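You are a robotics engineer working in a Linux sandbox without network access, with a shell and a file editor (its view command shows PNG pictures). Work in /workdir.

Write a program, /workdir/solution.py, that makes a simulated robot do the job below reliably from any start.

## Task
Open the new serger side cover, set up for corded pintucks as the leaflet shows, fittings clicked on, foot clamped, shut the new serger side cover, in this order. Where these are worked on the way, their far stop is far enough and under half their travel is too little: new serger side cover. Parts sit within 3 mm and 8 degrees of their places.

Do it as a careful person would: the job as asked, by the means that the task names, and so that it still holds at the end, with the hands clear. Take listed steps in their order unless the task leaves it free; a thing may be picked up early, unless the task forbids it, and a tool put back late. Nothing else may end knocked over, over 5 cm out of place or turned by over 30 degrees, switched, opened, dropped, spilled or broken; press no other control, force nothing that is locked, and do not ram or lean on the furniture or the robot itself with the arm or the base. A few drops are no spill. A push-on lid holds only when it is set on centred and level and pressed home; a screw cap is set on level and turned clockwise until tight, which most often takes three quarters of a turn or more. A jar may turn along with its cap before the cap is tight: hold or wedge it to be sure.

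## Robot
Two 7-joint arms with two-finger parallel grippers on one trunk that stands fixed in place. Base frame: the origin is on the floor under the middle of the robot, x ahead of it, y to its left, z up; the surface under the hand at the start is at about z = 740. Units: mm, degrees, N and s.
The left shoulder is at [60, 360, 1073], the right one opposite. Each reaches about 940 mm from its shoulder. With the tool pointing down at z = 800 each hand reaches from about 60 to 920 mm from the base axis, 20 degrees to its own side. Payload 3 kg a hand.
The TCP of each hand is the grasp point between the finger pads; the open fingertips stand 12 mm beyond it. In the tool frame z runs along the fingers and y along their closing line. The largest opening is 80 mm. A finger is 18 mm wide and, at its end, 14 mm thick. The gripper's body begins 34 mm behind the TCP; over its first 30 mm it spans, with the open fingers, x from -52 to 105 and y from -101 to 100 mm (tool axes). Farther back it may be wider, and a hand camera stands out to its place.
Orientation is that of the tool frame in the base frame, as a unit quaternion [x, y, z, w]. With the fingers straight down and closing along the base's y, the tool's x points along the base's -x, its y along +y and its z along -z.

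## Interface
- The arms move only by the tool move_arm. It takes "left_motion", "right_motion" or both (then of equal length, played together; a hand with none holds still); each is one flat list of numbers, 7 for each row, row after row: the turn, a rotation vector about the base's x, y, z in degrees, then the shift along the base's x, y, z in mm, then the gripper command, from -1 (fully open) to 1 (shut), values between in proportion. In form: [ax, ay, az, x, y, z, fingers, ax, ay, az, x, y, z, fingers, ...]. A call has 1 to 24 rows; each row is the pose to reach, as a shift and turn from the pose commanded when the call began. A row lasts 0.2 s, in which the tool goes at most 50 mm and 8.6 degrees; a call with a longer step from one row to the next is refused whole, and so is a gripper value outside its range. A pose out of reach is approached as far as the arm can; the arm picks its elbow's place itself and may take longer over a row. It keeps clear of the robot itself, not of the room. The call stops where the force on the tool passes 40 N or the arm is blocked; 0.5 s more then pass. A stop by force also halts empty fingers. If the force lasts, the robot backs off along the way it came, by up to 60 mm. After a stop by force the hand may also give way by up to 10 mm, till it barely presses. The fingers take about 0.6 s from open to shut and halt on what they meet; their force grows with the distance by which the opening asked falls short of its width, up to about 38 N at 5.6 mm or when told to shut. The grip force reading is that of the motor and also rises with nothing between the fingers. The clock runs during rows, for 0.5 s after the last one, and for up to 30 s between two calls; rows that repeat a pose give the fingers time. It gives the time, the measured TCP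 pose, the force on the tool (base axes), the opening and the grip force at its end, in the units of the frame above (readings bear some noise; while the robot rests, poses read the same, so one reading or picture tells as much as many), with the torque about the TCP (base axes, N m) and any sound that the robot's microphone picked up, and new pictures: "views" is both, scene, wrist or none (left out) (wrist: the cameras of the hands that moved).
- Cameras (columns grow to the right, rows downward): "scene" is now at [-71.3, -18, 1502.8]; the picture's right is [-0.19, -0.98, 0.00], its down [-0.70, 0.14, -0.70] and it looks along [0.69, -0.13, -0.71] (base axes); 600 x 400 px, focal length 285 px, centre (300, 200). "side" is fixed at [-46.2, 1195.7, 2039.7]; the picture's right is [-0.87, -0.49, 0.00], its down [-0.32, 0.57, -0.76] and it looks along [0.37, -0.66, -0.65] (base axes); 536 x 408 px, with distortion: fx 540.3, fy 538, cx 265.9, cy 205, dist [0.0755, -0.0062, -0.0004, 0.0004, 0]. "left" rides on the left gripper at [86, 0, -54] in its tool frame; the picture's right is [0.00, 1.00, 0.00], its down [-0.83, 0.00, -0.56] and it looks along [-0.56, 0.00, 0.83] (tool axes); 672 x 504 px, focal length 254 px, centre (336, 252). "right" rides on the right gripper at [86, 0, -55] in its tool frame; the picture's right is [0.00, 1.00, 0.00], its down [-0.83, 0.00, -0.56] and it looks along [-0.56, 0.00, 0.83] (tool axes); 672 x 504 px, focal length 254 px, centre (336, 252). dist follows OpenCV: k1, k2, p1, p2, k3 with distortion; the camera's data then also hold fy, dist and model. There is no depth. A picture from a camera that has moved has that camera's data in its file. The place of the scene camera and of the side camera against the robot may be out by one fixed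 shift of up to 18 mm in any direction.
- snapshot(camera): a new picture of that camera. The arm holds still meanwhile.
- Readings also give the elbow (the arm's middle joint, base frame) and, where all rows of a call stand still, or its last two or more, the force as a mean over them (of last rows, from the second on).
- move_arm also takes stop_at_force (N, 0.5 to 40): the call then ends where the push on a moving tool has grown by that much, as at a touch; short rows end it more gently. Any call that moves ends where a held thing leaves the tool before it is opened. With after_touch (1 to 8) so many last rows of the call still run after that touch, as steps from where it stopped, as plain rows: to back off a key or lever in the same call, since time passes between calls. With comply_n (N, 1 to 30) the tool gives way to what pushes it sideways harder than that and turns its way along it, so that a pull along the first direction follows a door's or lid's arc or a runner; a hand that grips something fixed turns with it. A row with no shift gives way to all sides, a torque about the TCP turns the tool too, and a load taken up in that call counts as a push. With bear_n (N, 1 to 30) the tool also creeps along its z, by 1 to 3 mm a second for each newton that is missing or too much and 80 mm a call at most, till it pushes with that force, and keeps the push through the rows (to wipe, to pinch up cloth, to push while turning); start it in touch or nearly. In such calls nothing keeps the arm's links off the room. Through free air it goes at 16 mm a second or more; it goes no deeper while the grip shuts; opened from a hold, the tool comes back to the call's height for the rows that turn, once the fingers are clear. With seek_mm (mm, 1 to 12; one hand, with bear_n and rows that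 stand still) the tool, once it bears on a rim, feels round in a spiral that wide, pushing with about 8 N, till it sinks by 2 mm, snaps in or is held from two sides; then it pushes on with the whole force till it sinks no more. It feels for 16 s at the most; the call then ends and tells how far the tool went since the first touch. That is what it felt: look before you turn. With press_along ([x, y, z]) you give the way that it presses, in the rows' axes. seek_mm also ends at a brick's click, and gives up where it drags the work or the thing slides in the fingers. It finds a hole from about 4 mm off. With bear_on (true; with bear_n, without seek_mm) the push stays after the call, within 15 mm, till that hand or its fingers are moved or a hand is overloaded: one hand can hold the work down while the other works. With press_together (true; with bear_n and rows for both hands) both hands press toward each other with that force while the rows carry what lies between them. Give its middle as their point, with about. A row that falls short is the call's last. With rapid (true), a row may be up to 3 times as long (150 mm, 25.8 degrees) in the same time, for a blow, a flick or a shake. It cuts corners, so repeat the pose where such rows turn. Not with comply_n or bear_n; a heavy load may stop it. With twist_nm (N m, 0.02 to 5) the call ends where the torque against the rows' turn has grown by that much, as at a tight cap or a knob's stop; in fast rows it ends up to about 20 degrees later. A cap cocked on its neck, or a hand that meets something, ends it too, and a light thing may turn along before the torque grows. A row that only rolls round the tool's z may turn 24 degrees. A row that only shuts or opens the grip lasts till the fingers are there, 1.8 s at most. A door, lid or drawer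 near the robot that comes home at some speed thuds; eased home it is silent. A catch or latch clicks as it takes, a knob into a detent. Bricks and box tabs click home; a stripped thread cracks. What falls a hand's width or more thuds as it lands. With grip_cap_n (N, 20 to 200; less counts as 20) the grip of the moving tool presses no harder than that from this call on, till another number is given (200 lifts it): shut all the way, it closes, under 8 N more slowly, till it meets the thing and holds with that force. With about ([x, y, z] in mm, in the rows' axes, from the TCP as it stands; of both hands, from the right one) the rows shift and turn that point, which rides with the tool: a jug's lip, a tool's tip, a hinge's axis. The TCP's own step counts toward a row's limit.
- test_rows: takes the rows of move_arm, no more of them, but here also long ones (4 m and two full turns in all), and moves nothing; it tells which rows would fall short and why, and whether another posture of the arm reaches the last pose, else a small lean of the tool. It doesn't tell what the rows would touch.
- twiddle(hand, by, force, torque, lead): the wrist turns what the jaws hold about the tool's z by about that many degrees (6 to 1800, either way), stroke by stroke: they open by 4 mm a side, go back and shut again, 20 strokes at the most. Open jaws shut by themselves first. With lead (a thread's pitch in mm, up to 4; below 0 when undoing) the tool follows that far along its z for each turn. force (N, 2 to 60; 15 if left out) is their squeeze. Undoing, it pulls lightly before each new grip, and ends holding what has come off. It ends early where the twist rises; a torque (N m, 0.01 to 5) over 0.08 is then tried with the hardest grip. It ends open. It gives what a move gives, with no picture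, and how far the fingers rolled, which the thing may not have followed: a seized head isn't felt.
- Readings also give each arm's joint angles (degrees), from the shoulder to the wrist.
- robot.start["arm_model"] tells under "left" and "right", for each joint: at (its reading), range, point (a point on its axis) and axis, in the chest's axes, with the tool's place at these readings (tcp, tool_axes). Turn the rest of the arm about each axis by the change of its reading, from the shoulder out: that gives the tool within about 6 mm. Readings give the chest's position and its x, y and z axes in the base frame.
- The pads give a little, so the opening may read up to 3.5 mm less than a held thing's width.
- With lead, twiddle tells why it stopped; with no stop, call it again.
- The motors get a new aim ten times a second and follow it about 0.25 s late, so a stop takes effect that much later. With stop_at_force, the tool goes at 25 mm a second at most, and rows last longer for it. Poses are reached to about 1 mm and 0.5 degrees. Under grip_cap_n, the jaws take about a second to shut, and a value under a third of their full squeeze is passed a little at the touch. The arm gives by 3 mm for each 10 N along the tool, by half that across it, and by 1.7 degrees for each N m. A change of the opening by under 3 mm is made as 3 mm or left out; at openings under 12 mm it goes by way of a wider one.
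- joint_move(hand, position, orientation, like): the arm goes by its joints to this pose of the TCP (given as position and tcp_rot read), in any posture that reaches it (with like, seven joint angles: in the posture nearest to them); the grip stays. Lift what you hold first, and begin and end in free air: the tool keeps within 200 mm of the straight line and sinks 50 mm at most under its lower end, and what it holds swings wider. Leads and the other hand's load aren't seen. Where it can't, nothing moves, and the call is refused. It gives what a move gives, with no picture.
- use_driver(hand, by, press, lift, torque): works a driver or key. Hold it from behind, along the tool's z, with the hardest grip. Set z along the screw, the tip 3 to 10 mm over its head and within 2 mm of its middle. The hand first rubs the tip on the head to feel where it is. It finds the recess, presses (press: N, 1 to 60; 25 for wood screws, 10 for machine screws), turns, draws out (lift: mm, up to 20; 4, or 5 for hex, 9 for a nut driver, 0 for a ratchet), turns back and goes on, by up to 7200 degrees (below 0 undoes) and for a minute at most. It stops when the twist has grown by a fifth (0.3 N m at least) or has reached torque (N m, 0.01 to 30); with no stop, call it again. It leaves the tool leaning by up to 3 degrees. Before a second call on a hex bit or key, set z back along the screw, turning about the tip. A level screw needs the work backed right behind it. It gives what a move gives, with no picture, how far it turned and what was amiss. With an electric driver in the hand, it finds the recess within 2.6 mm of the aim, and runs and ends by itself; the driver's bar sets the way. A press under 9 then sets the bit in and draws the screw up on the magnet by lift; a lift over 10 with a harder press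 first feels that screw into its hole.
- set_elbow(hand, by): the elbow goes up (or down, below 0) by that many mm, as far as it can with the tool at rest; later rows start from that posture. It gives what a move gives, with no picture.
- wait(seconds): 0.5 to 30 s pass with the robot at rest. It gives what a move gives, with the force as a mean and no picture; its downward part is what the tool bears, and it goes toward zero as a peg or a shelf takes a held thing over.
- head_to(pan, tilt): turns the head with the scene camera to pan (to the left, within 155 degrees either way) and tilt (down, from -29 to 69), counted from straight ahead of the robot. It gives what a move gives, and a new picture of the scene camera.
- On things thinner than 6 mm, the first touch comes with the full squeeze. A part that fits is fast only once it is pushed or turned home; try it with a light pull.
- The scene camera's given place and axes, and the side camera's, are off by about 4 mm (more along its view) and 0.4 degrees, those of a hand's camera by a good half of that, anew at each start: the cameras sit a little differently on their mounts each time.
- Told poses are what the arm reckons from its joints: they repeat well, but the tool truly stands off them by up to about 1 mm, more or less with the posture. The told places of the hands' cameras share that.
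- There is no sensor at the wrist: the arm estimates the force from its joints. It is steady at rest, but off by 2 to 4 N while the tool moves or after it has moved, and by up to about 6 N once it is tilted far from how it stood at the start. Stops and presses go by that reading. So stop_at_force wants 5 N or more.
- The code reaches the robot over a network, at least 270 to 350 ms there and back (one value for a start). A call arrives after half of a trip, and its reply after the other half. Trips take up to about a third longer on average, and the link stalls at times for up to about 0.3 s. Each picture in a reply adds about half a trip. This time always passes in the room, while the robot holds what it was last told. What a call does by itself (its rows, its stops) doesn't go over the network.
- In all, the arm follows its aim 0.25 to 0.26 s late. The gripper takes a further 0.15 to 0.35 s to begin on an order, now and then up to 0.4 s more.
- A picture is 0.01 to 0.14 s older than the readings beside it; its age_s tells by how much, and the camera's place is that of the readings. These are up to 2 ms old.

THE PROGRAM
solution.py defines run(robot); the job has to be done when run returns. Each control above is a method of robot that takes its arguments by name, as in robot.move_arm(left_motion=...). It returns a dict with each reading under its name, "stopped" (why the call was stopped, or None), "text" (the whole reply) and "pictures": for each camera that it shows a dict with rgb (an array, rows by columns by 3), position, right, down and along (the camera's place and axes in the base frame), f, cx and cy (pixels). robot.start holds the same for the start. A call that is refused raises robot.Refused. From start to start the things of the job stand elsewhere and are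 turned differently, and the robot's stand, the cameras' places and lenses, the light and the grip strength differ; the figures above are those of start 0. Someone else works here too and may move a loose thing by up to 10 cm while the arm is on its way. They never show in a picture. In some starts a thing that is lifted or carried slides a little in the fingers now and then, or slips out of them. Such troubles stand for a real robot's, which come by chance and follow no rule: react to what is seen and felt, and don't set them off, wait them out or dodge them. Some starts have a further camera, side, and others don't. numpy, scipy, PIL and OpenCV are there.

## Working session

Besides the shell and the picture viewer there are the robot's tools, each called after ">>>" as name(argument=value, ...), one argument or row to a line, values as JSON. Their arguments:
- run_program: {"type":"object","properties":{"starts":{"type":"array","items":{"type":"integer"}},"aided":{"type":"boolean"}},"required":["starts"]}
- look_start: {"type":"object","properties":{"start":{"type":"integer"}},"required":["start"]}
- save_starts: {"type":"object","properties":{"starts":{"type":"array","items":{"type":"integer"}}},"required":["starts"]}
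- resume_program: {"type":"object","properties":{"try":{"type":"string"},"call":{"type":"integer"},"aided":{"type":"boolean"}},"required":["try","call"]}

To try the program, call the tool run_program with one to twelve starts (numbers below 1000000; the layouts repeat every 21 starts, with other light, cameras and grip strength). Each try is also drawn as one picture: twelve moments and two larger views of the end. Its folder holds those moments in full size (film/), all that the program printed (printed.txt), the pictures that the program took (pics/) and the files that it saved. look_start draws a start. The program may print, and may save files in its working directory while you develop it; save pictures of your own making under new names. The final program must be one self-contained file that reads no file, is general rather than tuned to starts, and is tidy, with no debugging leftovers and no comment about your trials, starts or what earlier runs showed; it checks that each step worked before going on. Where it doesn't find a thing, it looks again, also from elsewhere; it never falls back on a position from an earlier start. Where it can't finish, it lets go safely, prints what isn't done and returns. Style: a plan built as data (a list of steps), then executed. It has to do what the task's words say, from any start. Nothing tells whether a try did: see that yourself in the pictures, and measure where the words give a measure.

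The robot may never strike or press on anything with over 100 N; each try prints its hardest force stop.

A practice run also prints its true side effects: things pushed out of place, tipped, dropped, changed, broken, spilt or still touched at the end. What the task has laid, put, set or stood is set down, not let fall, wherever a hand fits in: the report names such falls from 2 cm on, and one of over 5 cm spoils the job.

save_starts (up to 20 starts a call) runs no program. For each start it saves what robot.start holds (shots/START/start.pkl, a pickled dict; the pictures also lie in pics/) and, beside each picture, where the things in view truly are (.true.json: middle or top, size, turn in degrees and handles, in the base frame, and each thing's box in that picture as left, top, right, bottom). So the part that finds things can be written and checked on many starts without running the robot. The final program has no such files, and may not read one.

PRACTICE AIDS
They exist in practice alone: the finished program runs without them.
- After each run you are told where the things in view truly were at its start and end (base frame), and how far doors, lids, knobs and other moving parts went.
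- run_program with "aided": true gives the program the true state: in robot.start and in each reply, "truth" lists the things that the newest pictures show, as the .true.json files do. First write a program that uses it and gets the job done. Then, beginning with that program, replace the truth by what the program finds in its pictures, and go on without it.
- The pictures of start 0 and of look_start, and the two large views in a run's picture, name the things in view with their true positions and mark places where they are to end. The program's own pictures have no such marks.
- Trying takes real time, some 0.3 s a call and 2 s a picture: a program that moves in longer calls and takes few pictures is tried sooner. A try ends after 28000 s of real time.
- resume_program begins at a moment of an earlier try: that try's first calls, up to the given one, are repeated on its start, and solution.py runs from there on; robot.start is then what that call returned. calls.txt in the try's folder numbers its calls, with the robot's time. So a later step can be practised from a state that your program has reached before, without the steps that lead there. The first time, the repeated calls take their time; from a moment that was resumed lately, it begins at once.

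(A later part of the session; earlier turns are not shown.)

```bash
cd /workdir && ls && wc -l src/*.py
```

```text
__pycache__
ba.py
built.py
cal0_left.npy
cal0_right.npy
dev.py
devtail.py
e1.py
e2.py
e3.py
e4.py
e_tmp.py
ed.py
exp
geo.py
lay.py
lg.sh
mk.sh
mont.py
ortho.py
pics
rs.sh
runinfo.sh
runs
shots
solution.py
src
start0
t2.py
t_bar.py
t_bench.py
t_cache.py
t_cal.py
t_choose.py
t_close.py
t_col.py
t_dbg.py
t_dbg2.py
t_fin.py
t_fit.py
t_fixed.py
t_hold.py
t_ik.py
t_lay.py
t_mach.py
t_place.py
t_run.py
t_shape.py
t_stage.py
t_stand.py
t_tmp.py
t_var.py
v
xlib.py
   138 src/a_math.py
   138 src/b_body.py
    97 src/c_scene.py
   270 src/d_hand.py
    88 src/e_eye.py
   182 src/f_fit.py
    62 src/f_mount.py
   113 src/g_parts.py
   202 src/h_bench.py
   173 src/i_stance.py
   253 src/j_work.py
   337 src/k_job.py
  2053 total
```

```bash
cd /workdir && cat src/a_math.py src/b_body.py src/c_scene.py src/d_hand.py
```

```text
"""Sets a serger up for corded pintucks with two arms.

Lengths are in mm, angles in degrees, forces in N. Places on the serger are given in its own
frame (u to its back, v to its left, z up from the floor), whose origin is on the side cover's hinge.
"""
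import collections
import contextlib
import copy
import functools
import itertools
import math

import cv2
import numpy as np
from scipy import ndimage
from scipy.optimize import least_squares
from scipy.spatial import cKDTree
from scipy.spatial.transform import Rotation

X, Y, Z = np.eye(3)
TABLE = 740.0


class Trouble(Exception):
    """A step did not do what it should."""


# ---------------------------------------------------------------- geometry

def vec(*values):
    return np.array(values, float)


def unit(v):
    v = np.asarray(v, float)
    return v / np.linalg.norm(v, axis=-1, keepdims=True)


def turn(axis, degrees):
    """The rotation matrix about a unit axis."""
    a = math.radians(degrees)
    k = np.array([[0, -axis[2], axis[1]], [axis[2], 0, -axis[0]], [-axis[1], axis[0], 0]])
    return np.eye(3) + math.sin(a) * k + (1 - math.cos(a)) * k @ k


def rotation_vector(matrix):
    """Axis times angle, in degrees."""
    return np.degrees(cv2.Rodrigues(np.ascontiguousarray(matrix))[0].ravel())


def from_vector(degrees):
    return cv2.Rodrigues(np.radians(np.asarray(degrees, float)))[0]


def heading(v):
    return math.degrees(math.atan2(v[1], v[0]))


def wrapped(degrees):
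    return (degrees + 180.0) % 360.0 - 180.0


def corners(low, high):
    return np.array(list(itertools.product(*zip(low, high))), float)


def rings(*profile, count=28):
    """The corners of a round piece, from (radius, height) pairs."""
    around = np.arange(count) * 2 * math.pi / count
    return np.array([(r * math.cos(a), r * math.sin(a), z) for r, z in profile for a in around])


def grid(low, high, spacing):
    x, y = np.meshgrid(*[np.arange(a, b + spacing / 2, spacing) for a, b in zip(low[:2], high[:2])], indexing="ij")
    return np.stack([x, y, 0 * x], -1)


class Pose:
    """A place and an orientation; also the frame that they span."""

    def __init__(self, p, R=np.eye(3)):
        self.p, self.R = np.array(p, float), np.array(R, float)

    def __matmul__(self, other):
        return Pose(self.at(other.p), self.R @ other.R)

    def at(self, points):
        return np.asarray(points, float) @ self.R.T + self.p

    def local(self, points):
        return (np.asarray(points, float) - self.p) @ self.R

    def inverse(self):
        return Pose(-self.p @ self.R, self.R.T)

    def shifted(self, by):
        return Pose(self.p + by, self.R)

    def backed(self, by):
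        return self.shifted(-by * self.R[:, 2])

    @property
    def upright(self):
        return self.R[2, 2] > 0.95

    @property
    def yaw(self):
        return heading(self.R[:, 0])


def level(x, y, z, yaw=0.0):
    return Pose((x, y, z), turn(Z, yaw))


def pointing(azimuth, tilt):
    """Tool axes with a level closing line, the fingers tilted from straight down toward the azimuth.

    The camera is under the fingers when the tilt is positive, and over them when it is negative.
    """
    return turn(Z, azimuth) @ turn(Y, 180.0 - tilt)


def placed(R, point, tip):
    """The tool pose that brings a spot of the tool to a point."""
    return Pose(point - R @ vec(*tip), R)


def between(a, b, step=45.0, swing=8.0):
    """Poses along the straight way from a to b, without a."""
    w = rotation_vector(b.R @ a.R.T)
    n = max(1, math.ceil(np.linalg.norm(b.p - a.p) / step), math.ceil(np.linalg.norm(w) / swing))
    return [Pose(a.p + (b.p - a.p) * k / n, from_vector(w * k / n) @ a.R) for k in range(1, n + 1)]


def sweep(way, step=20.0, swing=6.0):
    """The same along a way from pose to pose, with its start."""
    return [way[0], *(pose for a, b in zip(way, way[1:]) for pose in between(a, b, step, swing))]


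# ---------------------------------------------------------------- the robot's body

def ball_box(low, high, radius, spacing):
    """Balls (x, y, z, radius) that line a box from inside."""
    axes = [np.linspace(a + radius, b - radius, math.ceil((b - a - 2 * radius) / spacing) + 1)
            for a, b in zip(low, high)]
    grid = np.stack(np.meshgrid(*axes, indexing="ij"), -1).reshape(-1, 3)
    outer = ((grid == grid.min(0)) | (grid == grid.max(0))).any(1)
    return np.c_[grid[outer], np.full(outer.sum(), radius)]


def ball_line(a, b, radius, count):
    centres = np.linspace(a, b, count, axis=-2)
    return np.concatenate([centres, np.broadcast_to(radius, centres.shape[:-1])[..., None]], -1)


PALM = np.vstack([
    ball_box((-20, -102, -102), (20, 101, -34), 9, 13),
    ball_line((0, 0, -70), (0, 0, -100), (24, 30, 33), 3),
    ball_box((-53, -17, -82), (-28, 17, -43), 5, 9),
    ball_line((28, 0, -95), (84, 0, -70), 7, 7),
    ball_box((74, -14, -83), (111, 14, -47), 8, 11),
    ball_line((0, 0, -148), (0, 0, -240), 46, 5),
    [(34 * math.cos(a), 34 * math.sin(a), -118, 11) for a in np.arange(16) * math.pi / 8],
    ball_line((0, 45, -128), (0, 70, -128), 24, 2),
    ball_line((0, -45, -114), (0, -92, -114), 10, 4)])
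FINGER = np.vstack([
    ball_box((-9, 0, -6), (9, 14, 12), 2.5, 6.5),
    ball_line((-5, 14, -10), (-5, 21, -28), 5.5, 3),
    ball_line((5, 14, -10), (5, 21, -28), 5.5, 3)])
PAD_MIDDLE, PAD_TIP = (0, 0, 3), (9, 0, 12)
HAND_CAMERA = Pose((86, 0, -54), np.array([[0, 1, 0], [-0.827, 0, -0.5622], [-0.5622, 0, 0.827]]).T)


def hand_balls(gap):
    finger = FINGER + (0, gap / 2, 0, 0)
    return np.vstack([PALM, finger, finger * (1, -1, 1, 1)])


def carried(balls, pose):
    return np.c_[pose.at(balls[:, :3]), balls[:, 3]]


def swept(balls, shifts):
    """Sets of balls at each of the shifts; the shifts are counted by the last axis but two."""
    return balls[..., None, :, :] + np.pad(shifts, [(0, 0)] * (np.ndim(shifts) - 1) + [(0, 1)])[..., None, :]


def shifts_along(way):
    """Shifts at short steps from none through those of the way."""
    return np.vstack([np.linspace(a, b, int(np.linalg.norm(b - a) / 15) + 2) for a, b in zip([0 * Z, *way], way)])


class Chain:
    """Kinematics of one arm. Postures are rows of seven joint angles, and come in stacks."""

    STRAIN = vec(0.3, 0.2, 1.5, 0.0, 0.2, 0.0, 0.05)
    SEEDS = np.random.default_rng(0).uniform((-40, 0, -70, 80, -160, 0, -205), (100, 60, 70, 150, 160, 90, 115), (120, 7))

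    def __init__(self, model, chest):
        self.zero = np.array(model["at"], float)
        self.low, self.high = np.array(model["range"], float).T
        self.points = chest.at(model["point"])
        self.axes = unit(np.array(model["axis"], float) @ chest.R.T)
        self.crosses = np.cross(np.eye(3), self.axes[:, None])
        axes = Rotation.from_matrix(np.array(model["tool_axes"], float).T).as_matrix()
        self.tool = chest @ Pose(model["tcp"], axes)
        self.handed = -np.sign(model["point"][0][1])

    def forward(self, postures):
        """The tool's places and axes, and a point on each joint's axis with that axis."""
        angles = np.radians(postures - self.zero)[..., None, None]
        turns = np.eye(3) + np.sin(angles) * self.crosses + (1 - np.cos(angles)) * (self.crosses @ self.crosses)
        R, t = np.eye(3), np.zeros(3)
        points, axes = np.empty((2, *np.shape(postures), 3))
        for i in range(7):
            points[..., i, :], axes[..., i, :] = R @ self.points[i] + t, R @ self.axes[i]
            R = R @ turns[..., i, :, :]
            t = points[..., i, :] - R @ self.points[i]
        return R @ self.tool.p + t, R @ self.tool.R, points, axes

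    def poses(self, postures):
        return [Pose(p, R) for p, R in zip(*self.forward(postures)[:2])]

    def solve(self, pose, postures, rounds=8):
        """The postures nearest to the given ones that reach a pose, and which of them do."""
        low, high = np.minimum(self.low + 3, postures), np.maximum(self.high - 3, postures)
        for _ in range(rounds):
            p, R, points, axes = self.forward(postures)
            twist = Rotation.from_matrix(pose.R @ R.swapaxes(1, 2)).as_rotvec()
            error = np.c_[(pose.p - p) / 400, twist][..., None]
            there = np.abs(error).max((1, 2)) < 0.002
            if there.all():
                break
            slopes = np.concatenate([np.cross(axes, p[:, None] - points) / 400, axes], -1)
            for _ in range(2):
                step = np.degrees(slopes @ np.linalg.solve(slopes.swapaxes(1, 2) @ slopes + 4e-4 * np.eye(6), error))[..., 0]
                slopes[((postures <= low) & (step < 0)) | ((postures >= high) & (step > 0))] = 0
            postures = np.clip(postures + step / np.maximum(np.abs(step).max(1, keepdims=True) / 25, 1), low, high)
        return postures, there

    def follow(self, poses, postures):
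        """The rows of postures in which the arm goes through the poses, from those postures that it can."""
        rows = np.reshape(postures, (-1, 1, 7))
        for pose in poses:
            if len(rows):
                postures, there = self.solve(pose, rows[:, -1])
                smooth = np.abs(postures - rows[:, -1]).max(1) < 20
                rows = np.concatenate([rows, postures[:, None]], 1)[there & smooth]
        return rows[:, 1:]

    def reaching(self, pose):
        """Postures of all kinds that reach a pose."""
        postures, there = self.solve(pose, self.SEEDS, 22)
        return postures[there & (np.abs(postures[:, 2]) < 110)]

    def strain(self, postures):
        """How unnatural postures are; it rises steeply near the joints' limits."""
        shares = (2 * postures - self.low - self.high) / (self.high - self.low)
        return (self.STRAIN * shares ** 2 + 0.7 * shares ** 16).sum(-1)

    def spare(self, pose):
        """How much farther the arm could stretch."""
        to_shoulder = self.points[0] - pose.backed(207).p
        along = to_shoulder @ pose.R[:, 2]
        return 712 - math.hypot(along, math.sqrt(to_shoulder @ to_shoulder - along ** 2) - 88)

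    def balls(self, postures):
        """Balls that hold the elbow, the forearm and the wrist. The forearm is cranked inward."""
        _, _, points, axes = self.forward(postures)
        elbow, wrist, inward = points[..., 3, :], points[..., 5, :], axes[..., 5, :] * self.handed
        back = axes[..., 4, :] * np.sign(np.sum(axes[..., 4, :] * (elbow - wrist), -1, keepdims=True))
        lines = [(wrist, wrist + 78 * inward, 54, 3),
                 (wrist + 80 * inward + 50 * back, wrist + 50 * inward + 190 * back, 48, 4),
                 (wrist + 230 * back, wrist + 330 * back, 62, 3),
                 (elbow - 50 * axes[..., 3, :], elbow + 50 * axes[..., 3, :], 66, 2)]
        return np.concatenate([ball_line(*line) for line in lines], -2)

# ---------------------------------------------------------------- things in the way

def joined(a, b):
    """The signed distance to a corner, from the signed distances to its two faces."""
    return np.hypot(np.maximum(a, 0), np.maximum(b, 0)) + np.minimum(np.maximum(a, b), 0)


class Solid:
    """Something that fills part of the box of the given half sizes round its frame's origin."""

    def __init__(self, frame, half):
        self.frame, self.half = frame, vec(*half)
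        reach = np.abs(frame.R) @ self.half
        self.low, self.high = frame.p - reach, frame.p + reach

    def moved(self, pose):
        other = copy.copy(self)
        Solid.__init__(other, pose @ self.frame, self.half)
        return other

    def corners(self):
        return self.frame.at(corners(-self.half, self.half))


class Block(Solid):
    """A box between two corners, its edges along y rounded."""

    def __init__(self, low, high, rounding=0.0):
        super().__init__(Pose((vec(*low) + high) / 2), (vec(*high) - low) / 2)
        self.rounding = rounding

    def distance(self, points):
        d = np.abs(self.frame.local(points)) - self.half
        return joined(joined(d[..., 0] + self.rounding, d[..., 2] + self.rounding) - self.rounding, d[..., 1])

    def balls(self):
        return carried(ball_box(-self.half, self.half, min(*self.half, 4), 10), self.frame)


class Post(Solid):
    """A cylinder or cone on its foot."""

    def __init__(self, foot, height, radius, top_radius=None):
        self.radii = radius, top_radius or radius
        super().__init__(Pose(vec(*foot) + height / 2 * Z), (max(self.radii), max(self.radii), height / 2))

    def radius(self, z):
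        return np.interp(z, (-self.half[2], self.half[2]), self.radii)

    def distance(self, points):
        x, y, z = np.moveaxis(self.frame.local(points), -1, 0)
        return joined(np.hypot(x, y) - self.radius(z), np.abs(z) - self.half[2])

    def balls(self):
        size = min(*self.half, 3)
        heights = np.linspace(size - self.half[2], self.half[2] - size, math.ceil((self.half[2] - size) / 6) + 1)
        points = rings(*[(self.radius(z) - size, z) for z in heights], count=1 if self.half[0] <= size else 14)
        return np.c_[self.frame.at(points), np.full(len(points), size)]


class Relief:
    """Things of no known shape, given as heights over a grid on the table."""

    def __init__(self, cells, heights):
        self.spacing = cells[1, 0, 0] - cells[0, 0, 0]
        self.low, self.high = cells[0, 0] + TABLE * Z, cells[-1, -1] + max(heights.max(), TABLE) * Z
        levels = np.arange(TABLE, self.high[2] + 80, self.spacing)
        self.field = ndimage.distance_transform_edt(levels > heights[..., None], self.spacing) - self.spacing / 2

    def distance(self, points):
        return ndimage.map_coordinates(self.field, (points - self.low).T / self.spacing, order=1, mode="nearest")


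class Balls:
    """A body made of balls."""

    def __init__(self, balls):
        self.balls = balls
        self.low, self.high = (balls[:, :3] - balls[:, 3:]).min(0), (balls[:, :3] + balls[:, 3:]).max(0)

    def distance(self, points):
        return (np.linalg.norm(points[:, None] - self.balls[:, :3], axis=-1) - self.balls[:, 3]).min(1)


def clearance(solids, balls, enough=40.0):
    """The least distance from balls (one set, or a stack of sets) to the solids."""
    balls = np.asarray(balls)
    flat = balls.reshape(-1, 4)
    least = np.full(len(flat), enough)
    low, high = flat[:, :3] - flat[:, 3:] - enough, flat[:, :3] + flat[:, 3:] + enough
    lowest, highest = low.min(0), high.max(0)
    for solid in solids:
        if (solid.low < highest).all() and (solid.high > lowest).all():
            near = np.flatnonzero(((low < solid.high) & (high > solid.low)).all(1))
            least[near] = np.minimum(least[near], solid.distance(flat[near, :3]) - flat[near, 3])
    return least.reshape(balls.shape[:-1]).min(-1)

# ---------------------------------------------------------------- moving

OPEN, FREE = 80.0, 16.0
NO_LOAD = np.empty((0, 4))
HOMES = {"left": (400, 380, 1250), "right": (400, -450, 1250)}
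HEAD = Block((-250, -130, 0), (20, 100, 1650))
DETOURS = [vec(pan, lean, 0, fold, 0, 0, 0) for lean, fold in ((-25, 10), (-30, -10), (-45, 5), (-15, 20))
           for pan in (0, -20, 20)]
Step = collections.namedtuple("Step", "pose posture free")


def wanted_room(at_end, shifts):
    """The clearance to keep on a way, at shifts from one of its ends."""
    return np.minimum(22.0, at_end - 2 + 0.12 * np.linalg.norm(shifts, axis=-1))


class Hand:
    """One arm with its gripper and its camera."""

    def __init__(self, rig, side):
        start = rig.robot.start
        self.rig, self.side = rig, side
        chest = Pose(start["chest position"], np.array(start["chest axes"], float).T)
        self.chain = Chain(start["arm_model"][side], chest)
        self.middle = 55.0 * self.chain.handed
        self.opening, self.load = OPEN, NO_LOAD
        self.correction = Pose((0, 0, 0))
        self.read(start)
        self.aim = self.pose
        self.home = Pose(HOMES[side], pointing(0, 0))
        self.rest = min(self.chain.reaching(self.home), key=self.chain.strain)

    def read(self, reply):
        def reading(name):
            return np.array(reply[f"{self.side}_{name}"], float)
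        self.pose = Pose(reading("position"), Rotation.from_quat(reading("tcp_rot")).as_matrix())
        self.joints, self.force = reading("joint angles"), reading("contact_force")
        self.gap = float(reading("finger_gap"))

    def balls(self):
        """The hand and what it holds, in the tool's frame."""
        return np.vstack([hand_balls(max(self.gap, self.opening)), self.load])

    def bulk(self):
        """The whole arm as something for the other one to keep away from."""
        hand = np.vstack([ball_line((0, -70, -55), (0, 70, -55), 62, 3), [(0, 0, -15, 55), (80, 0, -65, 48)],
                          ball_line((0, 0, -130), (0, 0, -230), 75, 3)])
        return Balls(np.vstack([carried(np.vstack([hand, self.load]), self.pose), self.chain.balls(self.joints) + (0, 0, 0, 20)]))

    def hand_room(self, solids, poses):
        own = self.balls()
        return clearance(solids, [carried(own, pose) for pose in poses])

    def links_room(self, solids, postures):
        return clearance([*solids, HEAD], self.chain.balls(postures)) - 4

    def postures_for(self, solids, way, postures=None):
        """Postures in which the arm can begin a way, the best first: (merit, clearance on the way, posture)."""
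        rows = self.chain.follow(sweep(way), self.chain.reaching(way[0]) if postures is None else postures)
        if not len(rows):
            return []
        rooms = self.links_room(solids, rows).min(1)
        merits = np.minimum(rooms, 12) / 16 + np.minimum(rooms, 30) / 150 - self.chain.strain(rows).max(1)
        return [(merits[k], rooms[k], rows[k, 0]) for k in np.argsort(-merits) if rooms[k] > 1]

    def arm_room(self, solids, way):
        """The clearance of the arm along a way, in its best posture."""
        return next((room for _, room, _ in self.postures_for(solids, way)), -1.0)

    def play(self, poses, **options):
        """Goes through the poses, a row each. False if the arm was stopped on the way."""
        command = float(np.clip(1 - self.opening / 40, -1, 1))
        views = options.pop("views", None)
        for first in range(0, len(poses), 24):
            part = poses[first:first + 24]
            rows = [float(x) for pose in part
                    for x in (*rotation_vector(pose.R @ self.aim.R.T), *(pose.p - self.aim.p), command)]
            if views and first + 24 >= len(poses):
                options["views"] = views
            self.rig.call("move_arm", **{f"{self.side}_motion": rows}, **options)
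            if self.rig.halt:
                return False
            self.aim = part[-1]
        return True

    def go(self, *way, step=25.0, pause=True, **options):
        """Goes straight from pose to pose, pausing for a row at each or only at the last."""
        legs = [between(a, b, step) + [b] * (pause or b is way[-1]) for a, b in zip((self.aim, *way), way)]
        return self.play(sum(legs, []), **options)

    def must_go(self, *way, **options):
        if not self.go(*way, **options):
            raise Trouble(f"the {self.side} hand was stopped: {self.rig.halt}")

    def go_exactly(self, goal, **options):
        """Goes to a pose in free air, and then takes out what it has missed by."""
        self.must_go(goal, **options)
        self.aim = self.pose
        if np.linalg.norm(self.pose.p - goal.p) > 0.3:
            self.must_go(goal)
            self.aim = self.pose

    def touch(self, goal, step=4.0, force=6.0):
        """Goes toward the goal till it meets something. Returns how far short of the goal that is."""
        short = np.inf
        for _ in range(3):
            stopped = not self.go(goal, step=step, stop_at_force=force)
            before, short = short, np.linalg.norm(goal.p - self.pose.p)
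            if not stopped or short < 5 or before - short < 1:
                break
        return short

    def press(self, limit=36.0):
        """Pushes down a little at a time, till something snaps home. False if nothing does."""
        start, heard = self.aim, len(self.rig.sounds)
        for _ in range(10):
            if not self.go(self.aim.shifted(-2.5 * Z), step=1.3) or self.force[2] > limit or self.rig.heard(heard):
                break
        self.go(Pose(self.pose.p, start.R))
        return self.rig.heard(heard)

    def grip(self, opening):
        self.opening = opening
        self.play([self.aim] * 2)

    def look(self):
        self.play([self.aim], views="wrist")
        return View(self, self.rig.reply["pictures"][self.side])

    def steps_along(self, solids, poses, posture, least):
        """Steps through a row of poses, as far as the arm gets with at least these clearances."""
        steps = []
        for pose, room, need in zip(poses, self.hand_room(solids, poses), np.broadcast_to(least, len(poses))):
            rows = self.chain.follow([pose], posture)
            if room < need or not len(rows) or len(steps) > 2 and self.links_room(solids, rows[0, 0]) < 1:
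                break
            posture = rows[0, 0]
            steps.append(Step(pose, posture, room > FREE))
        return steps

    def exits(self, solids, pose, posture):
        """Rows of steps from a pose up into free air, straight or first aside; the roomiest first."""
        own = carried(self.balls(), pose)
        here = clearance(solids, own)

        def merit(aside):
            shifts = shifts_along([aside, aside + 180 * Z])
            lack = (wanted_room(here, shifts) - clearance(solids, swept(own, shifts))).max()
            return -max(lack, 0) - 0.02 * np.linalg.norm(aside)
        for aside in sorted([0 * Z, *rings((30, 10), (70, 20), (130, 30), count=8)], key=merit, reverse=True)[:8]:
            turning = pose.shifted(aside)
            poses = sweep([pose, turning, turning.shifted(max(1330 - turning.p[2], 0) * Z)])
            least = np.minimum(wanted_room(here, np.array([other.p for other in poses]) - pose.p), 5)
            steps = self.steps_along(solids, poses, posture, least)
            if any(step.free for step in steps):
                yield steps

    def swing(self, solids, start, end):
        """The steps by which the joints go evenly from one posture to another, if that is well clear of everything."""
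        postures = np.linspace(start, end, int(np.abs(end - start).max() / 2) + 2)
        links, poses = self.links_room(solids, postures), self.chain.poses(postures)
        if links.min() < min(FREE, links[0] - 1, links[-1] - 1) or any(
                some and self.hand_room(solids, some).min() < FREE for some in (poses[1:-1:5], poses[1:-1])):
            return []
        return [Step(pose, posture, True) for pose, posture in zip(poses[1:], postures[1:])]

    def across(self, solids, out, back):
        """The lowest route that leaves by one exit and comes in by another, or None."""
        def last_under(steps, height):
            free = [k for k, step in enumerate(steps) if step.free]
            return max([k for k in free if steps[k].pose.p[2] < height] or free[:1])
        for a, b in sorted({(last_under(out, height), last_under(back, height)) for height in range(860, 1400, 50)}):
            middle = self.swing(solids, out[a].posture, back[b].posture)
            if middle:
                return out[:a + 1] + middle[:-1] + back[b::-1]
        return None

    def homeward(self, solids, exits):
        """A route by one of the exits to the posture of rest, or None."""
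        ways = [steps[:k + 1] for steps in exits for k in [k for k, step in enumerate(steps) if step.free][::-3][::-1]]
        for detour, way in itertools.product([np.zeros(7), *DETOURS], ways):
            stop = np.clip(way[-1].posture + detour, self.chain.low + 8, self.chain.high - 8)
            first = self.swing(solids, way[-1].posture, stop)
            second = first and self.swing(solids, stop, self.rest)
            if second:
                return way + first + second
        return None

    def plan(self, solids, goal, then=()):
        """The steps of a route to the goal, in a posture in which the poses after it can be reached; or None."""
        ends = self.hand_room(solids, [self.aim, goal])
        choices = self.postures_for(solids, [goal, *then]) if ends[1] > 2 else []
        if not choices:
            return None
        poses = sweep([self.aim, goal])
        places = np.array([pose.p for pose in poses])
        wanted = np.minimum(wanted_room(ends[0], places - self.aim.p), wanted_room(ends[1], places - goal.p))
        straight = self.steps_along(solids, poses, self.joints, wanted - 1)
        onward = len(straight) == len(poses) and self.postures_for(solids, [goal, *then], straight[-1].posture)
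        if onward and onward[0][0] > choices[0][0] - 0.15:
            return straight
        tried, outs = [], list(itertools.islice(self.exits(solids, self.aim, self.joints), 3))
        way_home = functools.cache(lambda: self.homeward(solids, outs))
        for _, _, posture in choices:
            if len(tried) < 3 and all(np.abs(posture - other).max() > 30 for other in tried):
                tried.append(posture)
                backs = list(itertools.islice(self.exits(solids, goal, posture), 3))
                route = next(filter(None, (self.across(solids, *pair) for pair in zip(outs, backs))), None)
                way_in = not route and way_home() and self.homeward(solids, backs)
                if route or way_in:
                    return route or way_home() + way_in[::-1]
        return straight if onward else None

    def hop(self, step):
        """Goes to a step by its joints. False if the robot knows no such way."""
        try:
            self.rig.call("joint_move", hand=self.side, position=step.pose.p.tolist(), like=step.posture.tolist(),
                          orientation=Rotation.from_matrix(step.pose.R).as_quat().tolist())
        except Trouble:
            return False
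        if self.rig.halt:
            raise Trouble(f"the {self.side} hand was stopped: {self.rig.halt}")
        self.aim = step.pose
        return True

    def take_route(self, solids, route):
        """Goes by its joints where it is in free air, so that the elbow is under control; elsewhere by slow rows."""
        for free, stretch in itertools.groupby(route[1:], key=lambda step: step.free):
            steps = list(stretch)
            if not free:
                self.must_go(*(step.pose for step in steps), step=12, pause=False)
            while free and steps:
                near = np.cumprod([np.abs(step.posture - self.joints).max() < 60 for step in steps]).sum()
                clear = (k for k in range(near - 1, -1, -2) if self.swing(solids, self.joints, steps[k].posture))
                k = next((k for k in itertools.islice(clear, 0, 9, 3) if self.hop(steps[k])), None)
                if k is None:
                    k = min(3, len(steps) - 1)
                    self.must_go(*(step.pose for step in steps[:k + 1]), step=12, pause=False)
                steps = steps[k + 1:]
        self.aim = self.pose


class Rig:
    """The robot: it keeps both hands' readings, and what was last heard, up to date."""

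    def __init__(self, robot):
        self.robot, self.reply, self.sounds, self.halt = robot, robot.start, [], None
        self.left, self.right = Hand(self, "left"), Hand(self, "right")

    def call(self, control, **arguments):
        try:
            self.reply = getattr(self.robot, control)(**arguments)
        except self.robot.Refused as refusal:
            raise Trouble(f"{control} was refused: {refusal}") from None
        lines = self.reply["text"].splitlines()
        self.sounds += [line for line in lines if line.startswith("heard")]
        self.halt = self.reply["stopped"] or next((line for line in lines if "out of reach" in line), None)
        for hand in (self.left, self.right):
            if f"{hand.side}_position" in self.reply:
                hand.read(self.reply)
            if self.halt:
                hand.aim = hand.pose
        if self.halt and "left the tool" in self.halt:
            raise Trouble("what was gripped has slipped out of the fingers")
        return self.reply

    def heard(self, since):
        """Whether something has clicked or snapped since that many sounds were heard."""
        return any("click" in sound or "snap" in sound for sound in self.sounds[since:])
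```

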